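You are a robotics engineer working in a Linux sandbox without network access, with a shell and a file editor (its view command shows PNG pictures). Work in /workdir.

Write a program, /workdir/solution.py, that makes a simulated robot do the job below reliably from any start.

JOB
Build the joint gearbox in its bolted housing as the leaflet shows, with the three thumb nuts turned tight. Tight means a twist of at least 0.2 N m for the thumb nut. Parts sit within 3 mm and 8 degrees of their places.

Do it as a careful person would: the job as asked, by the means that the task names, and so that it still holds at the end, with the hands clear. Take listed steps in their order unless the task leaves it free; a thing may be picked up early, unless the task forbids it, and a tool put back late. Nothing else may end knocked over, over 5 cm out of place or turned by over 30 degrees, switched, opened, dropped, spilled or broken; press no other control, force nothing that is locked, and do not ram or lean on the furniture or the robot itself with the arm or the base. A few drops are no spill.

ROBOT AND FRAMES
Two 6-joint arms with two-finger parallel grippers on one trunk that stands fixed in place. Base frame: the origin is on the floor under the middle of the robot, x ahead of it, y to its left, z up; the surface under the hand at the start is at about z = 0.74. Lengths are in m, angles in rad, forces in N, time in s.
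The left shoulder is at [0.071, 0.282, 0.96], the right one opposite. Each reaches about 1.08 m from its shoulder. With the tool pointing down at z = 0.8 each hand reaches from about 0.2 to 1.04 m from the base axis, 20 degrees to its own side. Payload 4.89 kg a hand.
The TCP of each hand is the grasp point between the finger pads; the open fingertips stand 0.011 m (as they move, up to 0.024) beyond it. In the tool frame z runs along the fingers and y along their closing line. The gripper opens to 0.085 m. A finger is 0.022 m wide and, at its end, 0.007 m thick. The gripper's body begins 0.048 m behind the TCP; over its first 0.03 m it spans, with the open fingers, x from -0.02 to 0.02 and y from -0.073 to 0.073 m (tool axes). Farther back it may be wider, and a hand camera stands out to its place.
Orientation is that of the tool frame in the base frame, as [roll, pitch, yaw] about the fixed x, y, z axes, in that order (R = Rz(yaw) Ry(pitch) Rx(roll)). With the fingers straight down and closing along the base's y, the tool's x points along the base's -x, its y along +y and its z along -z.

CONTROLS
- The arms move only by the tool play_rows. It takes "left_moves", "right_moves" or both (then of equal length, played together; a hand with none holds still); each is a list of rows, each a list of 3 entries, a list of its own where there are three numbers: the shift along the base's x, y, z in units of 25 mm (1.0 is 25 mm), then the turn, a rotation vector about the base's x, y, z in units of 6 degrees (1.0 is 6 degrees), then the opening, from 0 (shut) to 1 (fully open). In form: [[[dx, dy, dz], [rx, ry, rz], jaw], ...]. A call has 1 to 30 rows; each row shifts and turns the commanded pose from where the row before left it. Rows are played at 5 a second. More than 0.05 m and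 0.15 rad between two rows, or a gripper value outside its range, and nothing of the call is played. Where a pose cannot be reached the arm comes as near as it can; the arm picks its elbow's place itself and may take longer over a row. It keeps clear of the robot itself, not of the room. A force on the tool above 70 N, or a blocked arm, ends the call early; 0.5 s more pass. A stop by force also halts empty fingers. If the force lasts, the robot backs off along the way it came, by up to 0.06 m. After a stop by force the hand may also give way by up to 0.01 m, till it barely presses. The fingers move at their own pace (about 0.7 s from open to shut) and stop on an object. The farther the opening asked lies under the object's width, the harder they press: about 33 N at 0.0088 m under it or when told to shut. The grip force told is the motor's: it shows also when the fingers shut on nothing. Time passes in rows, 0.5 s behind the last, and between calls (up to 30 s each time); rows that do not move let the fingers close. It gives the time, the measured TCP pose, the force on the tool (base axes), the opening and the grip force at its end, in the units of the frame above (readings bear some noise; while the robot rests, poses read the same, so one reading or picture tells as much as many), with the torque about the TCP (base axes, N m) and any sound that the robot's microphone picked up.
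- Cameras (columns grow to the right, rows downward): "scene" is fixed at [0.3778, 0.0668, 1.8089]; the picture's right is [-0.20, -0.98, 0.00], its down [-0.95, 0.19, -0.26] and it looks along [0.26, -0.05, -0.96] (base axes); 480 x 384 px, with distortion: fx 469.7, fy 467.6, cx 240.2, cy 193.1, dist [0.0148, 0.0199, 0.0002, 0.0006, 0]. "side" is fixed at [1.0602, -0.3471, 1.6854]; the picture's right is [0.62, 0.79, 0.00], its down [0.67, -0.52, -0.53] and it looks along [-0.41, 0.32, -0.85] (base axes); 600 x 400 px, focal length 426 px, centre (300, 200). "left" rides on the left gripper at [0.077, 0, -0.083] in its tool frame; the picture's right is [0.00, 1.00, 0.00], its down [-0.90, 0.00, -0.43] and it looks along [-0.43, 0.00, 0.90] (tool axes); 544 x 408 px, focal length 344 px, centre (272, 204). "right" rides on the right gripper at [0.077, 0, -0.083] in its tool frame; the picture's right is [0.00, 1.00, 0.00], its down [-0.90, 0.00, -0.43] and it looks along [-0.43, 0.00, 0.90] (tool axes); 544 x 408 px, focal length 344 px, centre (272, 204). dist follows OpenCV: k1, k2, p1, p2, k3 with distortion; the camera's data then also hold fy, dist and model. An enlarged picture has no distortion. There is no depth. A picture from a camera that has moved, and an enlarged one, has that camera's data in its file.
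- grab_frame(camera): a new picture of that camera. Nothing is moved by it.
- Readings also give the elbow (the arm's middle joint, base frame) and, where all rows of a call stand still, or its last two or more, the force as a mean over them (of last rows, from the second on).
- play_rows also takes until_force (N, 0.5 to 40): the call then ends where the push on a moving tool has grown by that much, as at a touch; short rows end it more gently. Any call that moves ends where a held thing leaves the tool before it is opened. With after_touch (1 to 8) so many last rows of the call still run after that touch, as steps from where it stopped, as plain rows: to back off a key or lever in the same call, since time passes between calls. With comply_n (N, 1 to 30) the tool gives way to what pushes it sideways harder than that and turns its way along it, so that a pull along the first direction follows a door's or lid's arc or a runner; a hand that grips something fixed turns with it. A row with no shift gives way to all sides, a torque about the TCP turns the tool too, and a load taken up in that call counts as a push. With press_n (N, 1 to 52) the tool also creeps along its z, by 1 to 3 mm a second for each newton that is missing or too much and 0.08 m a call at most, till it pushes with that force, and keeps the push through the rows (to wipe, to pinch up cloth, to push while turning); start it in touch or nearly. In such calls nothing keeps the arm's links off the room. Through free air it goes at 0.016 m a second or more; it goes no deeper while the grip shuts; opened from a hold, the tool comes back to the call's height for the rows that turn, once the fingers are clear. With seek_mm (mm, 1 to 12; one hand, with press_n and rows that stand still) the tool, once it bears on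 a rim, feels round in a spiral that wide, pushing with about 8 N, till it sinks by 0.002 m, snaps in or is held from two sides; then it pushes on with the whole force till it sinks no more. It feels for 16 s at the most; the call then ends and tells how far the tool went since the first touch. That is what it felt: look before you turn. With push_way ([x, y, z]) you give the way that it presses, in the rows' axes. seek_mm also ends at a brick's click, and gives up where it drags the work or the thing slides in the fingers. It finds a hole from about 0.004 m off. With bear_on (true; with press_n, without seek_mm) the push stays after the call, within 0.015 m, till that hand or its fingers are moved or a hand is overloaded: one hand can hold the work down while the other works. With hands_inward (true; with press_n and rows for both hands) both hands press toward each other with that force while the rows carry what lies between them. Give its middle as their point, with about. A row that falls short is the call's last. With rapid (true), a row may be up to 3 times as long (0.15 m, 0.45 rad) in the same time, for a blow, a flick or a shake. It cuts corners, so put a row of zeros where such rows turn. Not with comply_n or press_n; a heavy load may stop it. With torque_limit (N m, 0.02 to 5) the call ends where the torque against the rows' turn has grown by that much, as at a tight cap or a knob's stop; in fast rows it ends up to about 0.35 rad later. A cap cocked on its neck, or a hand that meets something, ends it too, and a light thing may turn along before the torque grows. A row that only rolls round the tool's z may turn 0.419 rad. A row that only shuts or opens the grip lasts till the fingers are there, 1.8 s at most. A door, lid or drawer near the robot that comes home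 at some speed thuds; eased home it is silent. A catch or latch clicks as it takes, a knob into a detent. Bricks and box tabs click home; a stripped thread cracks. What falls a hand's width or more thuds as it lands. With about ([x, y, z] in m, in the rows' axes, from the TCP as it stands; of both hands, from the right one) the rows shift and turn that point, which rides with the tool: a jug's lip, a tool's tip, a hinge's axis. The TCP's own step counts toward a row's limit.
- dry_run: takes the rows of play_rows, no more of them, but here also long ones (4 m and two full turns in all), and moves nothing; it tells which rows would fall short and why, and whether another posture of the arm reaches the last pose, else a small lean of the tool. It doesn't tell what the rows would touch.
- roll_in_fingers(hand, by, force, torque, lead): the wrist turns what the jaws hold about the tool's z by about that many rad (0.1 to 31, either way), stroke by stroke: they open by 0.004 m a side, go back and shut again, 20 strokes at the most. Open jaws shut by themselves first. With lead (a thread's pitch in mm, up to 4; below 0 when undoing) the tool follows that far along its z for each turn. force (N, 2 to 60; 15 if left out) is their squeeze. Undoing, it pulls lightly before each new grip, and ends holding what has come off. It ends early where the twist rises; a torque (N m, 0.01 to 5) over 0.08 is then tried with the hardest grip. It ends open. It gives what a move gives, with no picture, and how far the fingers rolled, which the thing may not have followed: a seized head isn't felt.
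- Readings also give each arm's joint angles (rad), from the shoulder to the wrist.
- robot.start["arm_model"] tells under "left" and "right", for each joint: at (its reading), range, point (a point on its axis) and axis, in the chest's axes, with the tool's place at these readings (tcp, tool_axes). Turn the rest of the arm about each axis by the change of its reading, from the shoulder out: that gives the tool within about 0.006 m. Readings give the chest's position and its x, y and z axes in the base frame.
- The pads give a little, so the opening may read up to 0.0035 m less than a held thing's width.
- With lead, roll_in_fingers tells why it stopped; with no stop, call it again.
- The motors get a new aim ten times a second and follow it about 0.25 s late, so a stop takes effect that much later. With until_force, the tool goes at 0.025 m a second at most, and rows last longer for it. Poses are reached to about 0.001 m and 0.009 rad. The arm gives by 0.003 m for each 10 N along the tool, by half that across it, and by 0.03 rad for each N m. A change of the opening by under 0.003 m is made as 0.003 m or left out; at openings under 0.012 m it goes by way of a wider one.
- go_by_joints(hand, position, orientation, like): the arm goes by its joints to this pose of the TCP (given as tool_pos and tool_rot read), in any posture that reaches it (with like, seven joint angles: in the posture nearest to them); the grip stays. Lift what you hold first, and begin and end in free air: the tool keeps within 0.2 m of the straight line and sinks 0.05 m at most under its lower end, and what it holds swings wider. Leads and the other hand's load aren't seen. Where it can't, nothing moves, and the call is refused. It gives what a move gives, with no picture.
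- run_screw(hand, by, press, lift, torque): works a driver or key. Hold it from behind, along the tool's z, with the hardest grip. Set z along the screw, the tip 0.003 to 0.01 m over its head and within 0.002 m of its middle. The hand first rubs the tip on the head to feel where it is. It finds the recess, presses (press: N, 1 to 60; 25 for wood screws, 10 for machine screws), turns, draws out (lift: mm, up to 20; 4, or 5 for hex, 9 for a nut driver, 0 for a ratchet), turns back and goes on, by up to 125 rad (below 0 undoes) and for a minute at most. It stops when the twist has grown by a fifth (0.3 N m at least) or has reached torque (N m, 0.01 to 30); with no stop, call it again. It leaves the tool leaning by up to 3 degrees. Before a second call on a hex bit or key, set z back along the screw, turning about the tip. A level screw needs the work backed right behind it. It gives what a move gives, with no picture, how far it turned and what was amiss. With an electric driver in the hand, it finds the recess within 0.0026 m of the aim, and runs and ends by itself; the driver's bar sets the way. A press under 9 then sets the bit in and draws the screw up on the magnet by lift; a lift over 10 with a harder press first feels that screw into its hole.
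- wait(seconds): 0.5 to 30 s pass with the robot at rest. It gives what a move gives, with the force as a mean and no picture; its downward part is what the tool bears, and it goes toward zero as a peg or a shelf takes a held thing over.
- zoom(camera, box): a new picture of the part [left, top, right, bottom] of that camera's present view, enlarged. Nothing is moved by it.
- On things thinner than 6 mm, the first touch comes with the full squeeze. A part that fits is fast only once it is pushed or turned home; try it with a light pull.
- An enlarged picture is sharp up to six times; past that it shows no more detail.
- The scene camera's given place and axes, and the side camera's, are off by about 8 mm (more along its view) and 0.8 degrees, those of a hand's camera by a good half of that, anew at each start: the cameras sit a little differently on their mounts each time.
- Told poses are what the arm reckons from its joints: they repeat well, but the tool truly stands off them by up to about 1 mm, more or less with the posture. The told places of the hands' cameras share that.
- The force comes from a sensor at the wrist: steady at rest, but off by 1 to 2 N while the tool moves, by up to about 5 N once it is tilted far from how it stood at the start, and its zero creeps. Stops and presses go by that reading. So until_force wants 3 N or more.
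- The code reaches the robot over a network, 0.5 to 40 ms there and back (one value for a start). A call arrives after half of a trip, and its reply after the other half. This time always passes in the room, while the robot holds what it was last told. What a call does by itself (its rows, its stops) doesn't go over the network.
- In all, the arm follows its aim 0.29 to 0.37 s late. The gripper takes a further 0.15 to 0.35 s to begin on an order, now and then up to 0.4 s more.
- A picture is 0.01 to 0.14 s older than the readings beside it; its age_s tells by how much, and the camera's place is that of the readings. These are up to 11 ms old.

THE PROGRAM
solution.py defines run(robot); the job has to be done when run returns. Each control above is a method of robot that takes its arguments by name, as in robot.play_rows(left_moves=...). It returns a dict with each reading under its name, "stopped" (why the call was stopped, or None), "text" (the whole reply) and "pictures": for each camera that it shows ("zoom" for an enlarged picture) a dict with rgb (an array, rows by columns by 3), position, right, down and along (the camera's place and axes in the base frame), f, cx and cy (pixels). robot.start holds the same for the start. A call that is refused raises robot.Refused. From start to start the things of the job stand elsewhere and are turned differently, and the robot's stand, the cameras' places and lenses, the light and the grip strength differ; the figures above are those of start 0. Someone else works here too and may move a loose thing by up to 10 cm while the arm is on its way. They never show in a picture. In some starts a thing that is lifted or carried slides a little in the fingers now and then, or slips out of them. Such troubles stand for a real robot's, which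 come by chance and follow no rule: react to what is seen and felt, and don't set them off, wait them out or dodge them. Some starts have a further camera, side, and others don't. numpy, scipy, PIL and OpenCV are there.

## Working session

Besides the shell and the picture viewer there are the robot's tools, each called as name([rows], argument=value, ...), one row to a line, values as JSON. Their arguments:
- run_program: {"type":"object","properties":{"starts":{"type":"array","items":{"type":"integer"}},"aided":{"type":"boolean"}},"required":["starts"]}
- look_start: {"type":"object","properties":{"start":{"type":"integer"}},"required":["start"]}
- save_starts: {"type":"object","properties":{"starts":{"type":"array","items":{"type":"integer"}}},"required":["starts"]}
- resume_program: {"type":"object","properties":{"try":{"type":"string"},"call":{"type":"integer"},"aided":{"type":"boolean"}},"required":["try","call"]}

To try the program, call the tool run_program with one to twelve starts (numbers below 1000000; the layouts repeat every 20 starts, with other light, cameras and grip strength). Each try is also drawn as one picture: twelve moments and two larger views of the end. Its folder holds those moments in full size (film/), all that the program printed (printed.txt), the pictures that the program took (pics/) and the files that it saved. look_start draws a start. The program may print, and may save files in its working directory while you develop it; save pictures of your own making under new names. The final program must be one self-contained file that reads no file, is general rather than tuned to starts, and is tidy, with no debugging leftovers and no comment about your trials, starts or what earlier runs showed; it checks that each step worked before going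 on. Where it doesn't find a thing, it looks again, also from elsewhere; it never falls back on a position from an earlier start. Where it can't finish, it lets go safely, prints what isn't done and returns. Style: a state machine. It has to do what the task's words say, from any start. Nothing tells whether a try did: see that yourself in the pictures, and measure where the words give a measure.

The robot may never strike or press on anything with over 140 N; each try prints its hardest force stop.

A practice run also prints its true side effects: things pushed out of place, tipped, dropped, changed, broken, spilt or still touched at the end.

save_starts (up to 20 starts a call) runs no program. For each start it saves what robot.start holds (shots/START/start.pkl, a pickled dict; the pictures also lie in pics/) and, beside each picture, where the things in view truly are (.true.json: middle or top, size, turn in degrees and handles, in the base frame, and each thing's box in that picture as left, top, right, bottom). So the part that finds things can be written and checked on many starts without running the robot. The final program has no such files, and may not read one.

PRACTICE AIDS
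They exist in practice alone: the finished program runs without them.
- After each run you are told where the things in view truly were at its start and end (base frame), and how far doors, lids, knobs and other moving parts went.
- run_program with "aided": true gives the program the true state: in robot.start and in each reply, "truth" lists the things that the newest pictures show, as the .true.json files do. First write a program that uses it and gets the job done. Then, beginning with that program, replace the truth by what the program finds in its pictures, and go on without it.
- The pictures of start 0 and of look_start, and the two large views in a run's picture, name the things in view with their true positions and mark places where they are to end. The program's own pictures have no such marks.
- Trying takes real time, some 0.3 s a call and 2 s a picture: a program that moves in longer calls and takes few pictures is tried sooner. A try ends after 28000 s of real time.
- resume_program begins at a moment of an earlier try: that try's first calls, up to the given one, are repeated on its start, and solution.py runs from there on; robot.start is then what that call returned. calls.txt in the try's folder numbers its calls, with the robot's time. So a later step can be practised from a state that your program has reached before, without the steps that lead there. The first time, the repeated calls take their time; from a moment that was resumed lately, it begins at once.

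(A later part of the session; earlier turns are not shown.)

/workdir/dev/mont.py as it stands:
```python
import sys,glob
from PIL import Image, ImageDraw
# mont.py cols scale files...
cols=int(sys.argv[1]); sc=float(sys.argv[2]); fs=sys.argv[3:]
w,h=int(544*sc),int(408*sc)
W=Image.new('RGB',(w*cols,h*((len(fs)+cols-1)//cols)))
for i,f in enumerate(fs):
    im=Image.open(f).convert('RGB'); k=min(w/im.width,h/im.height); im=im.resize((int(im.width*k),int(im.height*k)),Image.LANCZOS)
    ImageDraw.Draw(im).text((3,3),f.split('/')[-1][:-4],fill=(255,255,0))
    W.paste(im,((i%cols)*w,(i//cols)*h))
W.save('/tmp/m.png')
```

```bash
cd /workdir; mkdir -p data; mv *.pkl data/ 2>/dev/null; ls runs/005_start0 data; python3 dev/mont.py 5 0.7 $(ls runs/005_start0/pics/*.png | grep -v 000_ | sed -n '1,5p;9,14p;24,32p')
cat > /tmp/a.py <<'EOF'
import pickle,numpy as np,glob
from scipy.spatial.transform import Rotation as Rot
f=glob.glob('/workdir/**/cal0.pkl',recursive=True)[0]
D=pickle.load(open(f,'rb'))
np.set_printoptions(precision=5,suppress=True)
for hand in('right','left'):
  A=[];B=[]
  for h,r,p in D:
    if h!=hand: continue
    R=Rot.from_euler('xyz',r[h+'_tool_rot']).as_matrix()
    A.append(R.T@(p['position']-r[h+'_tool_pos'])); B.append(R.T@np.c_[p['right'],p['down'],p['along']])
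  print(np.mean(A,0),np.std(A,0)); print(np.mean(B,0))
print({k:v for k,v in p.items() if k!='rgb'})
A=[]
for n in range(20):
    s=pickle.load(open(f'/workdir/shots/{n}/start.pkl','rb'))
    for h in('left','right'):
        p=s['pictures'][h];R=Rot.from_euler('xyz',s[h+'_tool_rot']).as_matrix()
        A.append(np.r_[R.T@(p['position']-s[h+'_tool_pos']),R.T@p['along']])
print(np.mean(A,0),np.std(A,0))
EOF
python3 /tmp/a.py
```

```text
data:

runs/005_start0:
cal0.pkl
calls.txt
film
film.png
fing0.pkl
pics
printed.txt
solution.py
[ 0.07653  0.00007 -0.08317] [0.00036 0.00038 0.00015]
[[-0.00037 -0.90256 -0.43061]
 [ 1.00001 -0.00052  0.00025]
 [-0.00048 -0.43059  0.90258]]
[ 0.07631  0.00017 -0.08362] [0.0004  0.00059 0.00019]
[[-0.00039 -0.90254 -0.43057]
 [ 1.00002 -0.00054  0.00024]
 [-0.00044 -0.43056  0.90253]]
{'position': array([0.6551, 0.1028, 0.9846]), 'right': array([ 1.    ,  0.0042, -0.0022]), 'down': array([ 0.0043, -0.9962,  0.0864]), 'along': array([-0.0018, -0.0864, -0.9962]), 'f': 606.5, 'cx': 269.4, 'cy': 48.9, 'age_s': 0.044}
[ 0.0767   0.00002 -0.08321 -0.43101  0.00014  0.90233] [0.00056 0.00051 0.00055 0.0009  0.00094 0.00043]
```

View /tmp/m.png

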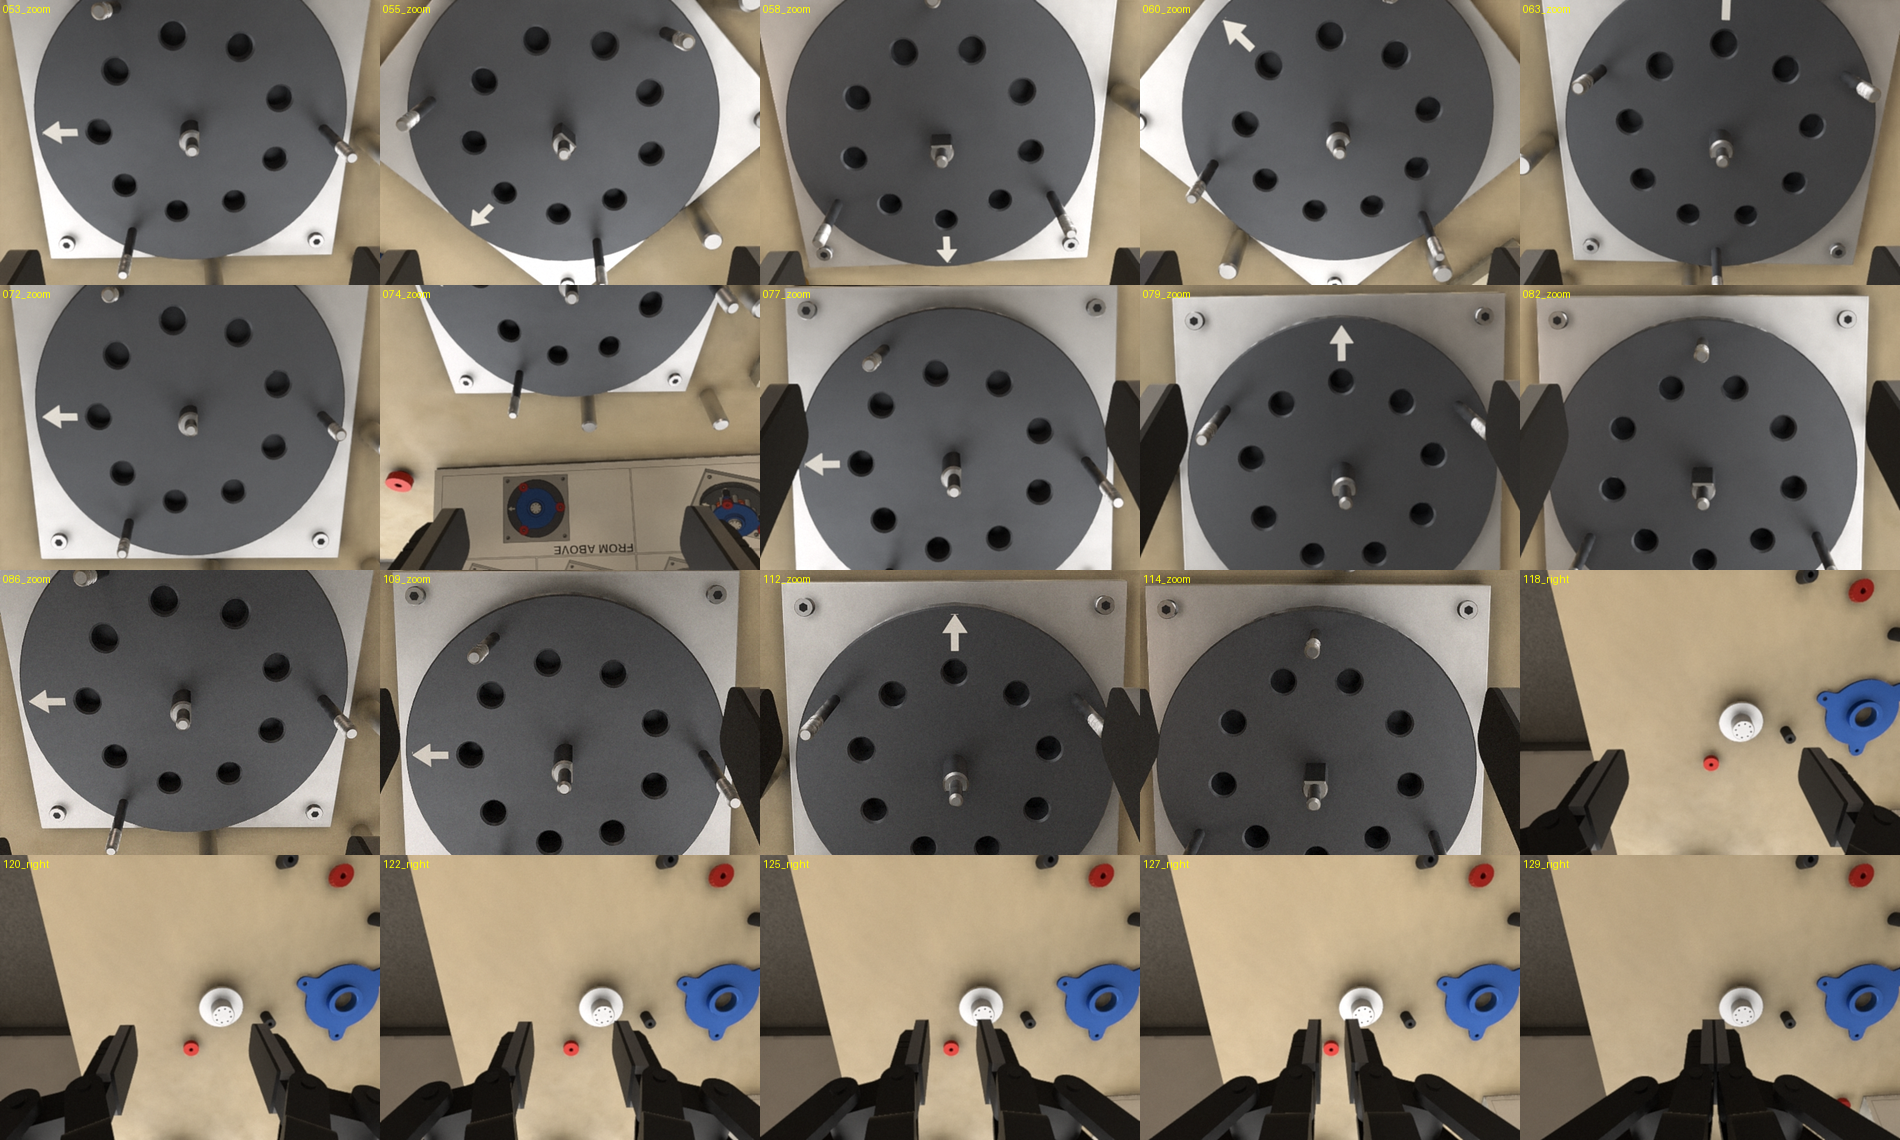

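```bash
cd /workdir; cp runs/005_start0/*.pkl data/; cat > /tmp/a.py <<'EOF'
import pickle,numpy as np,glob
from scipy.spatial.transform import Rotation as Rot
D=pickle.load(open('/workdir/data/cal0.pkl','rb'))
np.set_printoptions(precision=2,suppress=True,linewidth=150)
a=np.radians(25.51)
M=np.array([[0,1,0],[-np.cos(a),0,-np.sin(a)],[-np.sin(a),0,np.cos(a)]]).T
for hand in('right','left'):
  A=[];B=[]
  for h,r,p in D:
    if h!=hand: continue
    R=Rot.from_euler('xyz',r[h+'_tool_rot']).as_matrix()
    Rc=np.c_[p['right'],p['down'],p['along']]
    d=p['position']-r[h+'_tool_pos']
    A.append(np.c_[R,np.eye(3)]);B.append(d)
    print(1000*R.T@d, 1000*(d-R@[0.0767,0,-0.0832]),1000*Rot.from_matrix(Rc@M.T@R.T).as_rotvec(),1000*Rot.from_matrix(R.T@Rc@M.T).as_rotvec())
  x=np.linalg.lstsq(np.vstack(A),np.hstack(B),rcond=None)[0]; print(x*1000,1000*np.std(np.vstack(A)@x-np.hstack(B)))
EOF
python3 /tmp/a.py
```

```text
[ 76.05   0.43 -83.17] [ 0.65  0.42 -0.03] [ 0.49  0.02 -0.79] [-0.49  0.02  0.79]
[ 76.59   0.55 -83.1 ] [ 0.47  0.31 -0.1 ] [ 2.09 -0.27 -1.12] [-1.66  1.31  1.12]
[ 77.18   0.71 -83.45] [0.72 0.46 0.25] [ 1.98 -0.54  0.31] [-0.48  2.   -0.3 ]
[ 76.28  -0.3  -83.05] [ 0.51  0.09 -0.15] [ 1.22 -0.39  0.17] [-0.58 -1.15 -0.17]
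[ 76.63  -0.47 -83.42] [0.46 0.09 0.22] [-1.35 -0.55 -0.31] [0.5  1.36 0.3 ]
[ 76.3    0.24 -83.2 ] [0.4  0.24 0.  ] [ 1.48 -0.34 -0.94] [-1.48 -0.35  0.94]
[ 76.4    0.22 -83.3 ] [0.3  0.21 0.1 ] [ 0.38  0.61 -0.84] [-0.38  0.62  0.84]
[ 76.3   -0.01 -83.2 ] [ 0.4  -0.01  0.  ] [-0.15 -0.36 -0.54] [ 0.16 -0.36  0.54]
[ 76.23  -0.06 -83.2 ] [ 0.47 -0.06 -0.01] [ 0.03 -1.26 -0.16] [-0.02 -1.26  0.16]
[ 76.25  -0.01 -82.94] [ 0.52 -0.01 -0.03] [ 0.93 -0.82  0.44] [-1.03 -0.82  0.01]
[ 76.49  -0.07 -83.23] [ 0.21 -0.07 -0.04] [ 0.22 -0.71 -0.9 ] [-0.52 -0.71  0.77]
[ 76.94  -0.63 -83.09] [ 0.63 -0.26 -0.02] [-0.49 -0.52 -0.65] [0.27 0.49 0.8 ]
[ 77.21   0.31 -82.91] [ 0.31  0.58 -0.1 ] [ 0.   -0.73  0.87] [-0.38 -0.   -1.07]
[ 76.86  -0.05 -82.69   0.56   0.19   0.5 ] 0.13271402808731952
[ 75.9    0.51 -83.6 ] [0.8  0.51 0.4 ] [ 0.16 -0.93 -0.36] [-0.16 -0.93  0.36]
[ 76.39   0.79 -83.6 ] [0.78 0.32 0.4 ] [ 1.07 -0.9  -0.94] [-1.39  0.14  0.94]
[ 76.76   0.68 -83.8 ] [0.68 0.04 0.6 ] [ 1.13 -1.53  0.19] [-1.5   1.18 -0.19]
[ 76.3   -0.55 -83.75] [ 0.68 -0.09  0.55] [-0.33 -0.65  0.07] [ 0.7  -0.21 -0.08]
[ 76.69  -0.81 -83.65] [0.81 0.04 0.45] [-0.66 -1.69 -0.43] [1.67 0.71 0.42]
[ 75.92   0.11 -83.62] [0.78 0.11 0.42] [0.73 0.38 0.18] [-0.72  0.38 -0.18]
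[ 76.07   0.34 -83.85] [0.63 0.34 0.65] [ 0.52 -0.38 -0.67] [-0.52 -0.38  0.67]
[ 76.14   0.12 -83.8 ] [0.57 0.12 0.59] [ 0.9  -1.71 -1.2 ] [-0.91 -1.71  1.2 ]
[ 75.98   0.36 -83.68] [0.71 0.36 0.49] [ 1.48  0.2  -0.49] [-1.48  0.19  0.49]
[ 75.66   0.21 -83.2 ] [0.94 0.2  0.46] [ 0.71 -0.81 -0.45] [-0.45 -0.81  0.71]
[ 76.35   0.55 -83.44] [0.42 0.55 0.1 ] [ 0.45  0.03 -1.07] [-0.8   0.04  0.85]
[ 76.99  -1.06 -83.81] [ 1.06 -0.07  0.68] [-0.98  0.04  0.07] [-0.01  0.98 -0.07]
[ 76.85   0.92 -83.3 ] [0.92 0.11 0.14] [ 1.72 -0.24  0.05] [-0.21  1.72 -0.14]
[ 76.77   0.07 -82.88   0.8    0.15   0.77] 0.16453251167536637
```

```bash
cd /workdir; cat > dev/v0.py <<'EOF'
import pickle,numpy as np,cv2
from scipy.spatial.transform import Rotation as Rot
from scipy.optimize import least_squares
np.set_printoptions(precision=2,suppress=True,linewidth=150)
class View:
    def __init__(s,p,corr=np.zeros(6)):
        s.p=p; s.img=p['rgb'].astype(np.float32); s.set(corr)
        s.f,s.cx,s.cy=p['f'],p['cx']-0.5,p['cy']-0.5
    def set(s,corr):
        p=s.p; R=Rot.from_matrix(np.c_[p['right'],p['down'],p['along']]).as_matrix()
        s.C=p['position']+R@corr[:3]; s.R=R@Rot.from_rotvec(corr[3:]).as_matrix(); return s
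    def proj(s,P):
        q=(np.asarray(P)-s.C)@s.R; return np.stack([s.cx+s.f*q[...,0]/q[...,2],s.cy+s.f*q[...,1]/q[...,2]],-1)
    def back(s,uv,z):
        uv=np.asarray(uv,float); d=np.stack([(uv[...,0]-s.cx)/s.f,(uv[...,1]-s.cy)/s.f,np.ones(uv.shape[:-1])],-1)@s.R.T
        return s.C+d*((z-s.C[2])/d[...,2])[...,None]
    def plan(s,c,z,half,res):
        g=np.arange(-half,half+res/2,res); X,Y=np.meshgrid(c[0]+g,c[1]-g)
        uv=s.proj(np.stack([X,Y,np.full_like(X,z)],-1)).astype(np.float32)
        return cv2.remap(s.img,uv[...,0],uv[...,1],cv2.INTER_LINEAR)
EOF
cat > /tmp/a.py <<'EOF'
import sys; sys.path.insert(0,'/workdir/dev')
from v0 import *
D=pickle.load(open('/workdir/data/cal0.pkl','rb'))
out={}
for hand in('right','left'):
  V=[View(p) for h,r,p in D if h==hand]; obs=[]
  for i,v in enumerate(V):
    g=cv2.GaussianBlur(v.img.mean(2),(0,0),1.2); bg=cv2.medianBlur(g.astype(np.uint8),91).astype(float)
    m=((g<0.62*bg)&(bg<130)).astype(np.uint8); m=cv2.morphologyEx(m,cv2.MORPH_OPEN,np.ones((7,7)))
    cs,_=cv2.findContours(m,cv2.RETR_EXTERNAL,cv2.CHAIN_APPROX_NONE); n=0
    for c in cs:
        if len(c)<30 or c.min()<2 or c[:,0,1].max()>405: continue
        e=cv2.fitEllipse(c); a=cv2.contourArea(c)
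        if abs(a/(np.pi*e[1][0]*e[1][1]/4)-1)>0.03 or e[1][0]/e[1][1]<0.55: continue
        P=v.back(e[0],0.775)-[0.655,0,0]; r=np.hypot(*P[:2])
        if 0.035<r<0.06:
            k=round((np.degrees(np.arctan2(P[1],P[0]))+90)/40)%9; obs.append((i,k,e[0])); n+=1
  def res(x):
    for v in V: v.set(x[:6])
    o=[]
    for i,k,uv in obs:
        a=x[9]+np.radians(40*k); P=x[6:9]+x[10]*np.array([np.cos(a),np.sin(a),0])
        o.append((V[i].proj(P)-uv)*np.linalg.norm(P-V[i].C)/V[i].f*1000)
    return np.ravel(o)
  s=least_squares(res,np.r_[np.zeros(6),0.655,0,0.775,-np.pi/2,0.047],loss='soft_l1',f_scale=0.2,x_scale=1e-3)
  r=res(s.x).reshape(-1,2); print(hand,len(obs),s.x*1000,r.std())
  I=np.array([o[0] for o in obs]); print(np.array([r[I==i].mean(0) for i in set(I)]).T)
  out[hand]=s.x
pickle.dump(out,open('/workdir/data/corr0.pkl','wb'))
x=out['right']; V=[View(p,x[:6]) for h,r,p in D if h=='right']
ims=[V[i].plan(x[6:8],x[8]+0.0005,0.09,0.0002) for i in (0,10)]
cv2.imwrite('/tmp/m.png',np.hstack(ims)[...,::-1]*1.4)
EOF
python3 /tmp/a.py
```

```text
right 110 [   -2.71     5.38    -0.79    13.24     8.28     7.31   651.26     0.12   770.74 -1569.32    48.13] 0.13418143485248646
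[[-0.12  0.16 -0.05 -0.12 -0.11 -0.01  0.05  0.03  0.05  0.16  0.14 -0.06  0.01]
 [-0.24  0.1   0.09 -0.1   0.03  0.03  0.02  0.02 -0.04  0.02 -0.16  0.05  0.13]]
left 106 [    3.98    -0.46     7.67    -7.45    -7.58     3.9    651.56    -0.15   771.8  -1572.27    48.1 ] 0.11947573763183063
[[-0.05  0.02  0.06  0.08  0.01 -0.05  0.04 -0.09 -0.03  0.18 -0.09  0.06  0.02]
 [-0.08  0.09 -0.07  0.07  0.02  0.    0.05 -0.04 -0.11  0.03  0.09  0.07 -0.05]][ WARN:0@3.218] global loadsave.cpp:1063 imwrite_ Unsupported depth image for selected encoder is fallbacked to CV_8U.
```

View /tmp/m.png

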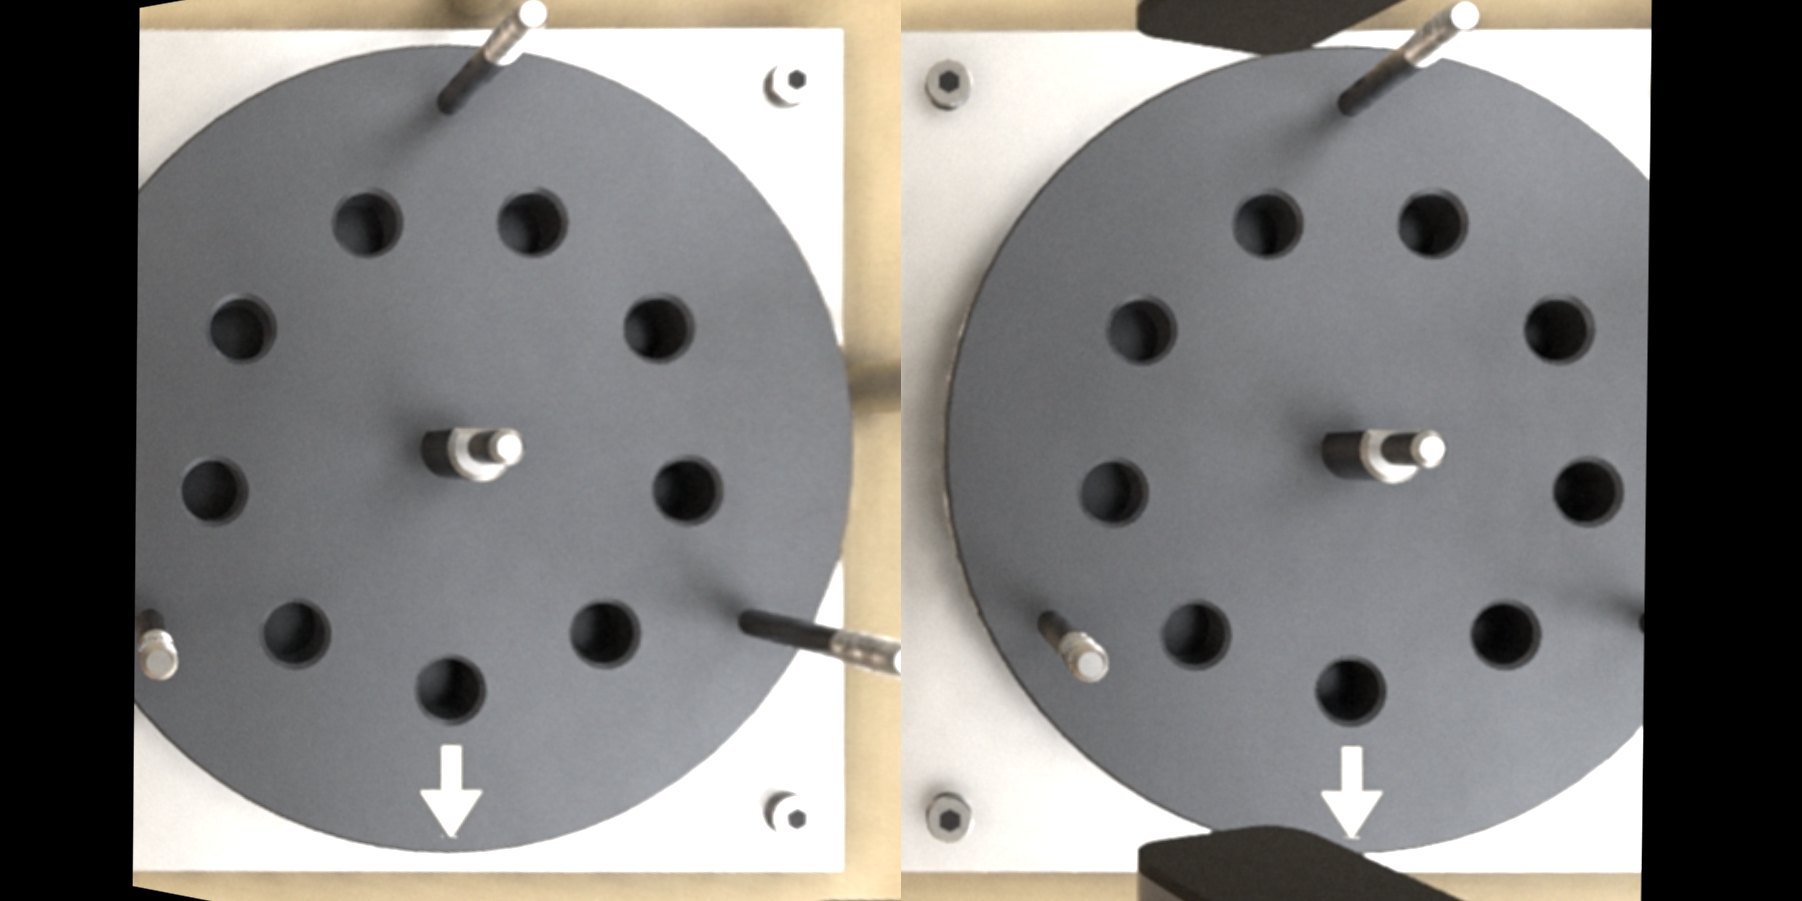

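```bash
cd /workdir; cat > /tmp/a.py <<'EOF'
import sys; sys.path.insert(0,'/workdir/dev')
from v0 import *
import json,glob
def plan(p,c,z,hx,hy,res):
    gx=np.arange(hx,-hx,-res); gy=np.arange(hy,-hy,-res); Y,X=np.meshgrid(c[1]+gy,c[0]+gx)
    P=np.stack([X,Y,np.full_like(X,z)],-1); R=np.c_[p['right'],p['down'],p['along']]
    q=(P-p['position'])@R; a=q[...,0]/q[...,2]; b=q[...,1]/q[...,2]
    if 'dist' in p:
        k=p['dist']; r2=a*a+b*b; s=1+k[0]*r2+k[1]*r2*r2; a,b=a*s,b*s
    return cv2.remap(p['rgb'],(p['cx']+p['f']*a).astype('f'),(p['cy']+p.get('fy',p['f'])*b).astype('f'),cv2.INTER_LINEAR)
ims=[]
for n in range(20):
    s=pickle.load(open(f'shots/{n}/start.pkl','rb'))
    im=plan(s['pictures']['scene'],[0.65,0],0.75,0.55,0.8,0.0034).copy()
    for x in (0.2,0.4,0.6,0.8,1.0):
        for y in np.arange(-0.6,0.61,0.2):
            cv2.circle(im,(int((0.8-y)/0.0034),int((1.2-x)/0.0034)),1,(0,255,0),-1)
    cv2.putText(im,str(n),(3,20),0,0.7,(255,255,0),2)
    ims.append(im)
W=np.vstack([np.hstack(ims[i*4:i*4+4]) for i in range(5)])
cv2.imwrite('/tmp/m.png',W[...,::-1])
EOF
python3 /tmp/a.py
```

```text
(no output)
```

View /tmp/m.png

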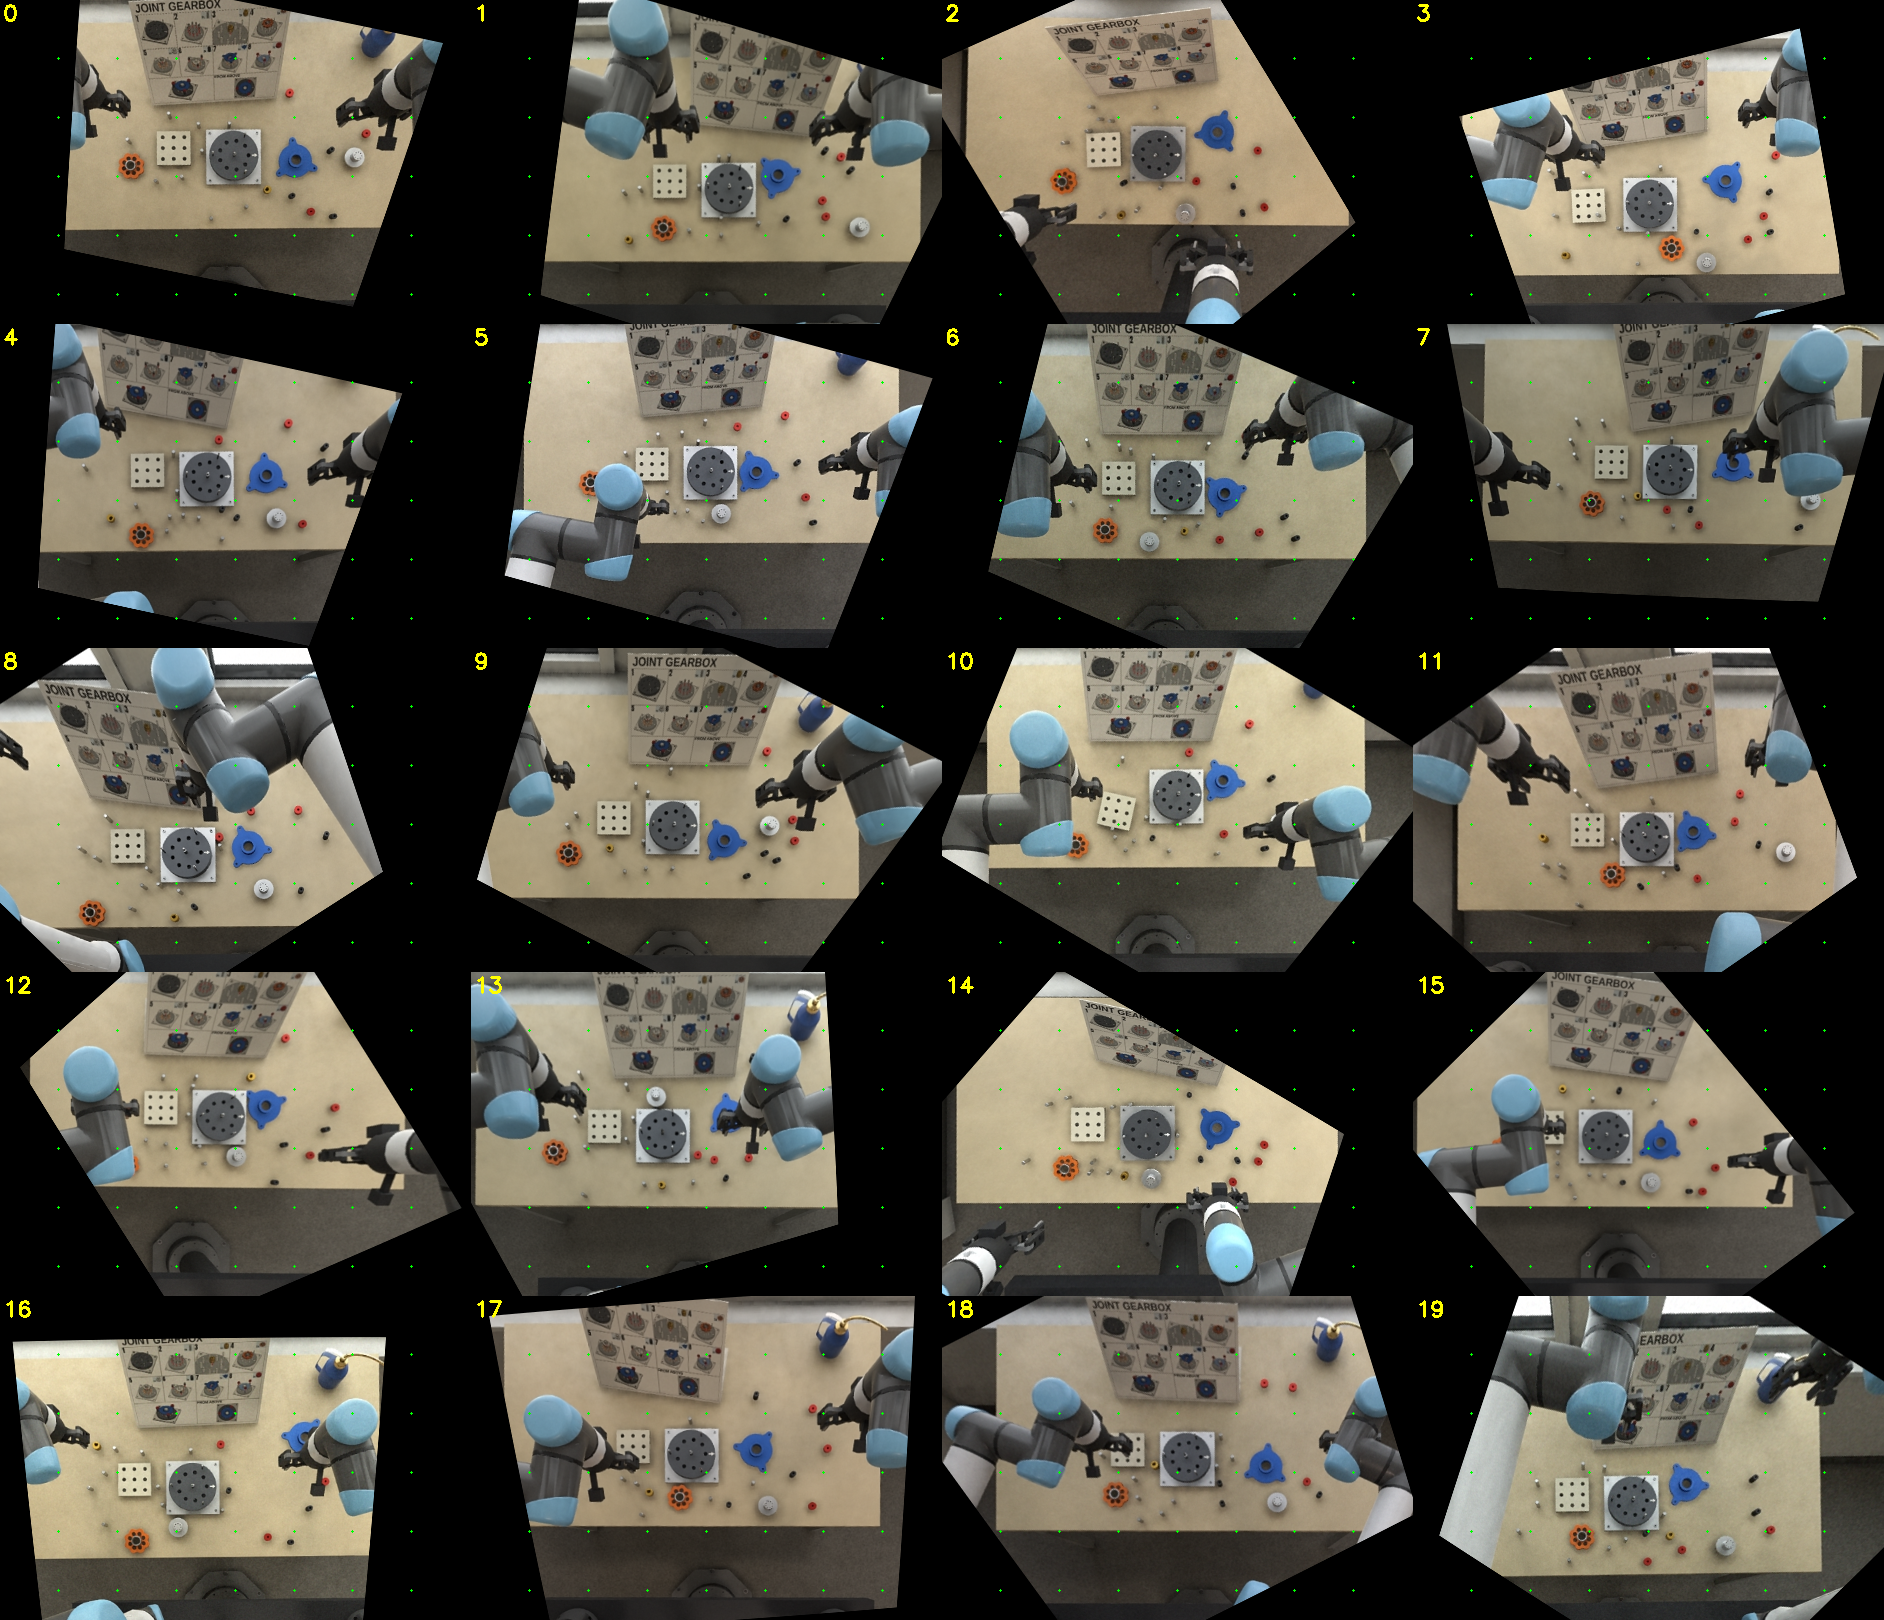

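```bash
cd /workdir; python3 -c "
from PIL import Image
W=Image.new('RGB',(480*4,320*3))
for i,n in enumerate([1,2,3,4,7,8,9,11,12,14,18,19]):
    W.paste(Image.open(f'shots/{n}/pics/000_side.png').resize((480,320)),((i%4)*480,(i//4)*320))
W.save('/tmp/m1.png')
"
```

```text
(no output)
```

View /tmp/m1.png

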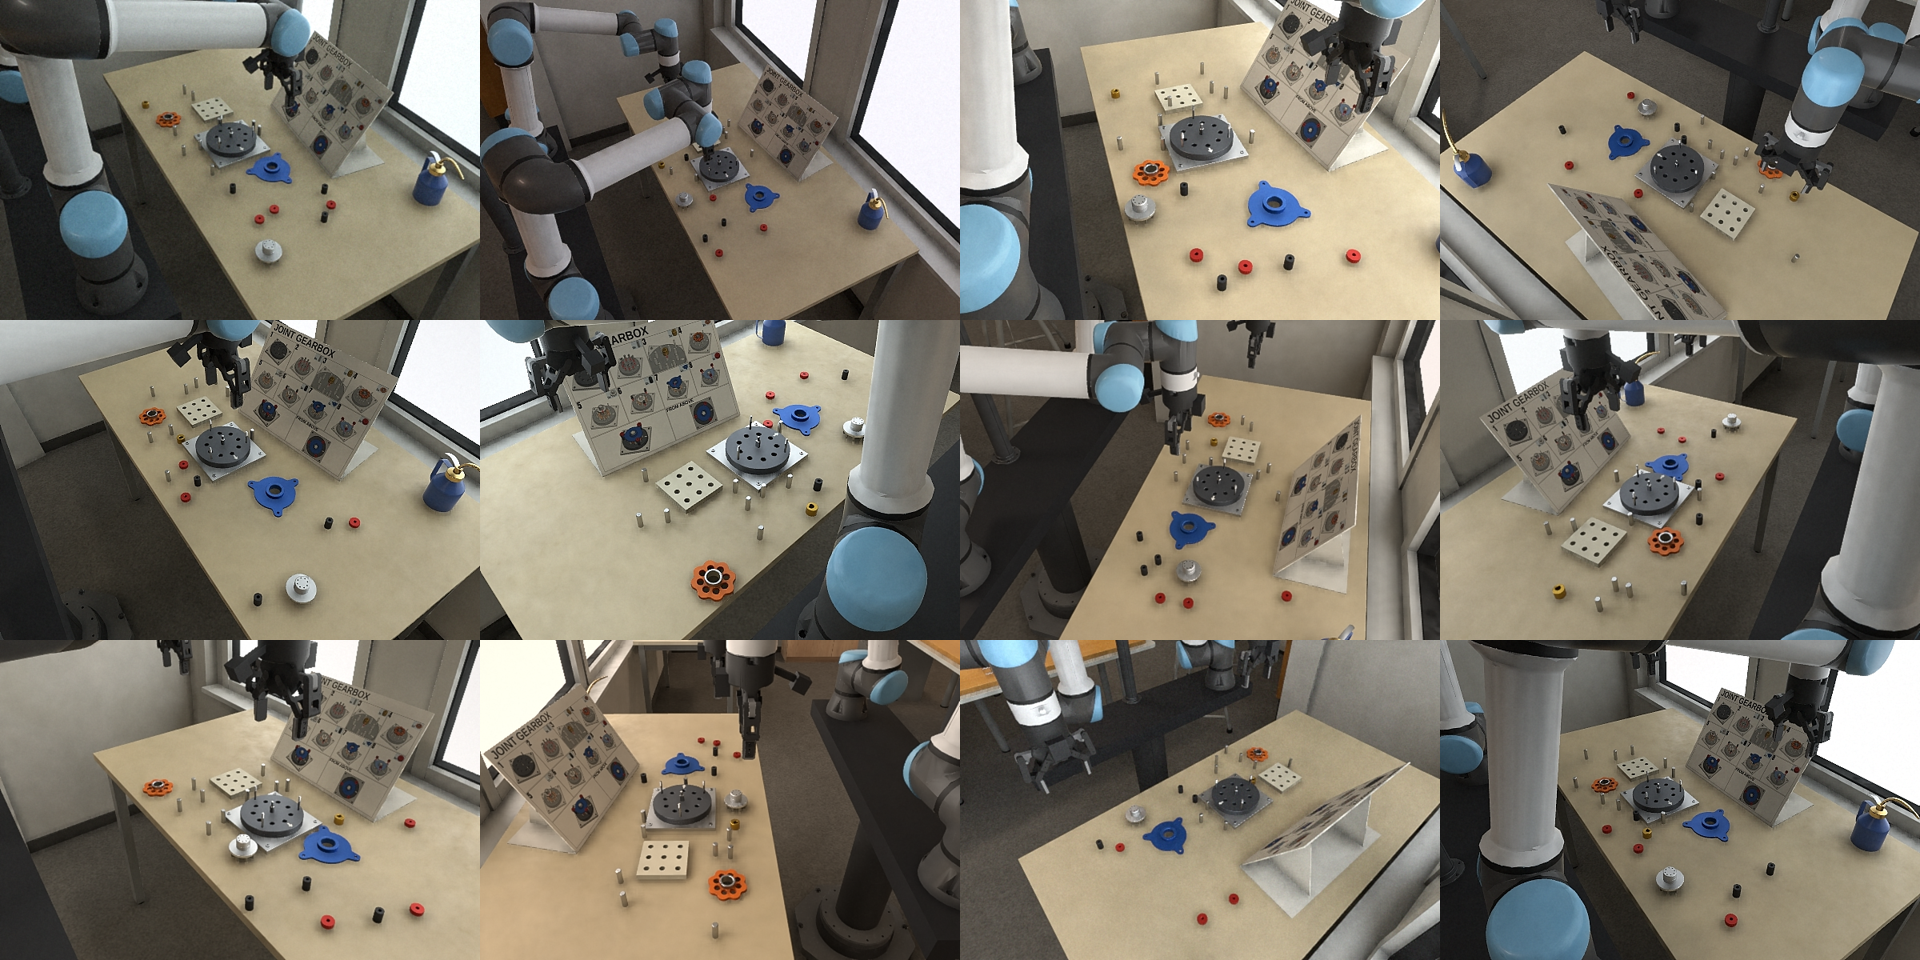

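```bash
cd /workdir; cat >> dev/v0.py <<'EOF'
import json
from PIL import Image
from scipy import ndimage as ndi
def load(f):
    p=json.load(open(f[:-4]+'.json'))
    for k in('position','right','down','along'): p[k]=np.array(p[k])
    p['rgb']=np.array(Image.open(f).convert('RGB')); return p
def ring(c,r,z,a0=0,a1=360,n=90):
    a=np.radians(np.linspace(a0,a1,n,endpoint=False)); u=np.c_[np.cos(a),np.sin(a),0*a]
    return np.array([c[0],c[1],z])+r*u,np.c_[-u[:,1],u[:,0],0*a]
def edges(v,P,T,S):
    uv=v.proj(P); t=v.proj(P+1e-4*T)-uv; t/=np.linalg.norm(t,axis=1)[:,None]; n=np.c_[-t[:,1],t[:,0]]
    mm=v.f/np.linalg.norm(P-v.C,axis=1).mean()/1000
    s=np.arange(-S*mm-2,S*mm+2.01,0.5); q=(uv[:,None]+s[None,:,None]*n[:,None]).astype('f')
    if not hasattr(v,'sm'): v.sm=cv2.GaussianBlur(np.sqrt(v.img+5),(0,0),1.0)
    pr=cv2.remap(v.sm,q[...,0],q[...,1],cv2.INTER_LINEAR,borderMode=cv2.BORDER_REPLICATE)
    g=np.linalg.norm(pr[:,2:]-pr[:,:-2],axis=2); s=s[1:-1]
    pk=(g[:,1:-1]>=g[:,2:])&(g[:,1:-1]>g[:,:-2]); k=np.argmax(np.where(pk,g[:,1:-1],0),1)+1; i=np.arange(len(P))
    a,b,c=g[i,k-1],g[i,k],g[i,k+1]; d=s[k]+0.25*(a-c)/np.minimum(a-2*b+c,-1e-6)
    ok=pk[i,k-1]&(b>0.04)&(uv>3).all(1)&(uv<[540,404]).all(1)
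    return uv+d[:,None]*n,n,ok/mm
def fit(V,model,x,S=(1.0,0.6,0.4,0.3)):
    x=np.array(x,float)
    for s in S:
        E=[edges(v,*model(x,v),s) for v in V]
        f=lambda x:np.concatenate([((v.proj(model(x,v)[0])-q)*n).sum(1)*w for v,(q,n,w) in zip(V,E)])
        r=least_squares(f,x,loss='cauchy',f_scale=0.1,x_scale=1e-3); x=r.x
    return x,np.median(abs(r.fun[r.fun!=0]))
def draw(v,P,k=2):
    im=cv2.resize(v.p['rgb'],None,fx=k,fy=k,interpolation=cv2.INTER_CUBIC)
    for u in v.proj(P): cv2.circle(im,(int((u[0]+.5)*k),int((u[1]+.5)*k)),1,(0,255,0),-1)
    return im
cat=lambda L:(np.vstack([l[0] for l in L]),np.vstack([l[1] for l in L]))
EOF
cat > /tmp/a.py <<'EOF'
import sys; sys.path.insert(0,'/workdir/dev')
from v0 import *
K=pickle.load(open('data/corr0.pkl','rb'))
def VV(ns,h='right'): return [View(load(f'runs/004_start0/pics/{n:03d}_zoom.png'),K[h][:6]) for n in ns]
def prof(v,c,z,r0,r1):
    r=np.arange(r0,r1,0.00005); a=np.linspace(0,2*np.pi,180,endpoint=False)
    P=np.stack([c[0]+r[None]*np.cos(a)[:,None],c[1]+r[None]*np.sin(a)[:,None],np.full((180,len(r)),z)],-1); q=v.proj(P).astype('f')
    pr=cv2.remap(cv2.GaussianBlur(np.sqrt(v.img),(0,0),0.8),q[...,0],q[...,1],cv2.INTER_LINEAR); g=np.linalg.norm(np.gradient(pr,axis=1),axis=2); g=np.median(g,0)
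    return [(round(r[i]*1000,2),round(float(g[i])*100,1)) for i in range(1,len(r)-1) if g[i]>g[i-1] and g[i]>=g[i+1] and g[i]>0.012]
def circ(name,V,c,r,z,**k):
    x,e=fit(V,lambda x,v:ring(x[:2],x[2],x[3],**k),[c[0],c[1],r,z],S=(2,1.5,1,0.6,0.4,0.3)); print(name,x*1000,round(e,3)); return x
def show(name,V,x,r0,r1): print('   ',[(float(a),b) for a,b in prof(V[0],x,x[3],r0,r1)])
V=VV([3,6]); x=circ('cam',V,[.539,-.112],.012,.76); show('',V,x,.008,.015); xc=x
V=VV([8,10]); x=circ('flange top',V,[.643,-.402],.015,.788); show('',V,x,.005,.02); xf=x
x=circ('flange plate',V,[.643,-.402],.033,.765); show('',V,x,.028,.036)
V=VV([13,15]); x=circ('spacer',V,[.518,-.194],.0085,.768); show('',V,x,.001,.011)
V=VV([17,20]); x=circ('cover hub',V,[.65,-.208],.0235,.757); show('',V,x,.012,.027); xv=x
x=circ('cover plate',V,x,.053,.746); show('',V,x,.045,.06)
V=VV([22,24]); x=circ('pin',V,[.481,-.04],.0048,.7795); show('',V,x,.002,.008)
V=VV([27,29]); c=V[0].back([270,135],.75); x=circ('nut',V,c,.012,.75); show('',V,x,.001,.014)
V=VV([39,41],'left'); x=circ('disc hub',V,[.623,.344],.016,.759); show('',V,x,.01,.02); xd=x
ims=[VV([3])[0].plan(xc,xc[3],0.015,0.00005),VV([8])[0].plan(xf,xf[3],0.03,0.0001),VV([17])[0].plan(xv,.746,0.09,0.0003),VV([39],'left')[0].plan(xd,.749,0.045,0.00015)]
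cv2.imwrite('/tmp/m.png',np.vstack([np.hstack(ims[:2]),np.hstack(ims[2:])])[...,::-1].astype(np.uint8))
pickle.dump((xc,xf,xv,xd),open('/tmp/x.pkl','wb'))
EOF
python3 /tmp/a.py
```

```text
cam [ 539.13 -111.98   12.04  760.6 ] 0.082
    [(8.2, 2.6), (8.45, 2.0), (8.55, 1.9), (8.7, 2.1), (9.0, 2.0), (9.15, 1.9), (9.25, 1.9), (9.5, 1.7), (9.8, 1.8), (9.9, 1.8), (10.05, 1.8), (10.2, 1.8), (10.35, 1.7), (10.45, 1.7), (10.55, 1.8), (10.75, 1.8), (10.95, 1.7), (11.6, 6.1), (12.1, 46.4), (12.6, 16.8), (13.45, 2.9), (13.75, 2.4), (14.0, 2.5), (14.3, 2.1), (14.45, 2.0), (14.6, 2.1), (14.7, 2.0), (14.85, 1.9)]
flange top [ 643.74 -401.85   14.79  788.07] 0.052
    [(9.3, 1.3), (9.6, 1.3), (9.9, 1.5), (10.05, 1.4), (10.35, 1.2), (11.45, 1.4), (11.65, 1.3), (12.0, 1.4), (14.75, 23.4), (15.8, 15.2)]
flange plate [ 644.06 -401.9    32.69  763.86] 0.074
    [(32.6, 18.9), (32.75, 20.4)]
spacer [ 518.18 -193.43    8.98  767.63] 0.023
    [(1.25, 10.9), (1.55, 9.1), (1.7, 7.6), (1.8, 9.8), (2.15, 11.4), (2.45, 16.6), (2.85, 9.4), (3.3, 78.2), (4.2, 35.1), (4.6, 2.0), (4.8, 2.0), (5.05, 2.2), (5.3, 2.3), (5.7, 1.9), (5.85, 1.9), (6.0, 2.0), (6.35, 2.0), (6.55, 1.9), (6.65, 1.8), (6.85, 2.0), (6.95, 2.0), (7.15, 2.0), (7.35, 2.0), (7.45, 2.0), (7.6, 1.8), (7.8, 2.1), (8.0, 2.1), (8.1, 2.1), (8.5, 30.2), (8.95, 115.3), (9.6, 2.9), (9.8, 2.8), (9.9, 3.0), (10.1, 2.9), (10.3, 2.7), (10.6, 2.4), (10.75, 2.2), (10.85, 2.1)]
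cover hub [ 648.13 -207.64   23.11  759.29] 0.319
    [(15.6, 1.5), (15.8, 1.5), (16.05, 1.7), (16.25, 1.5), (16.6, 1.3), (16.75, 1.3), (16.95, 1.2), (17.1, 1.2), (17.8, 1.3), (18.1, 1.3), (18.25, 1.3), (18.35, 1.3), (18.65, 1.4), (18.85, 1.4), (19.0, 1.3), (19.2, 1.3), (19.5, 1.2), (20.05, 1.3), (20.2, 1.3), (20.8, 1.2), (20.95, 1.4), (21.05, 1.4), (21.45, 1.4), (21.6, 1.4), (21.9, 1.4), (22.05, 1.4), (22.15, 1.4), (22.3, 1.4), (22.45, 1.4), (22.75, 1.4), (22.85, 1.4), (23.1, 1.5), (23.25, 1.5), (23.35, 1.4), (23.5, 1.4), (23.8, 1.4), (23.95, 1.3), (24.05, 1.3), (24.25, 1.2), (24.55, 1.2)]
cover plate [ 647.64 -207.74   52.33  745.66] 0.309
    []
pin [481.52 -39.89   4.81 780.02] 0.022
    [(2.65, 1.3), (2.9, 1.2), (3.6, 1.2), (3.9, 1.3), (4.0, 1.3), (4.15, 1.2), (4.35, 1.4), (4.8, 56.5), (5.3, 2.8), (5.4, 2.7), (5.95, 48.3), (6.55, 3.2), (6.7, 3.1), (6.8, 3.2), (7.0, 3.0), (7.15, 2.6), (7.25, 2.6), (7.4, 2.3), (7.7, 2.1), (7.8, 2.1)]
nut [ 465.29 -258.52   13.23  751.66] 0.128
    [(1.25, 4.7), (1.45, 6.2), (1.7, 5.0), (2.0, 6.5), (2.65, 17.7), (3.35, 54.7), (4.25, 42.8), (4.8, 1.8), (4.9, 1.8), (5.0, 1.8), (5.1, 1.9), (5.2, 2.0), (5.6, 1.9), (5.75, 1.8), (6.0, 1.7), (6.3, 1.8), (6.45, 1.9), (6.55, 1.9), (6.75, 2.1), (6.95, 1.8), (7.05, 1.8), (7.35, 1.8), (7.55, 1.8), (7.85, 1.7), (8.0, 1.7), (8.15, 1.8), (8.3, 1.9), (8.4, 1.8), (8.65, 1.8), (8.75, 1.9), (8.85, 1.7), (9.0, 1.8), (9.1, 1.9), (9.2, 1.7), (9.3, 1.7), (9.4, 1.7), (9.6, 1.8), (9.95, 1.8), (10.1, 1.8), (10.2, 1.7), (10.3, 1.7), (10.45, 1.8), (10.55, 2.0), (10.65, 2.0), (10.75, 2.0), (10.9, 1.8), (11.1, 1.9), (11.2, 1.8), (11.4, 1.9), (11.55, 1.9), (11.65, 1.9), (11.75, 2.1), (11.95, 2.0), (12.05, 1.9), (12.2, 1.8), (12.3, 1.8), (12.45, 2.0), (13.2, 66.4)]
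disc hub [624.7  344.01  16.99 759.85] 0.06
    [(10.15, 2.3), (10.55, 2.4), (10.7, 2.5), (11.6, 25.8), (11.95, 25.1), (12.75, 23.9), (13.8, 26.3), (14.65, 1.6), (14.75, 1.6), (14.85, 1.5), (14.95, 1.4), (15.15, 1.5), (15.25, 1.5), (15.35, 1.5), (15.45, 1.5), (15.75, 1.7), (16.45, 16.9), (17.0, 39.8), (17.95, 6.0), (18.4, 4.0), (18.5, 3.9), (18.6, 3.7), (18.8, 3.5), (18.9, 3.3), (19.0, 3.4), (19.1, 3.6), (19.2, 3.5), (19.45, 2.9), (19.65, 3.0), (19.75, 2.9)]
```

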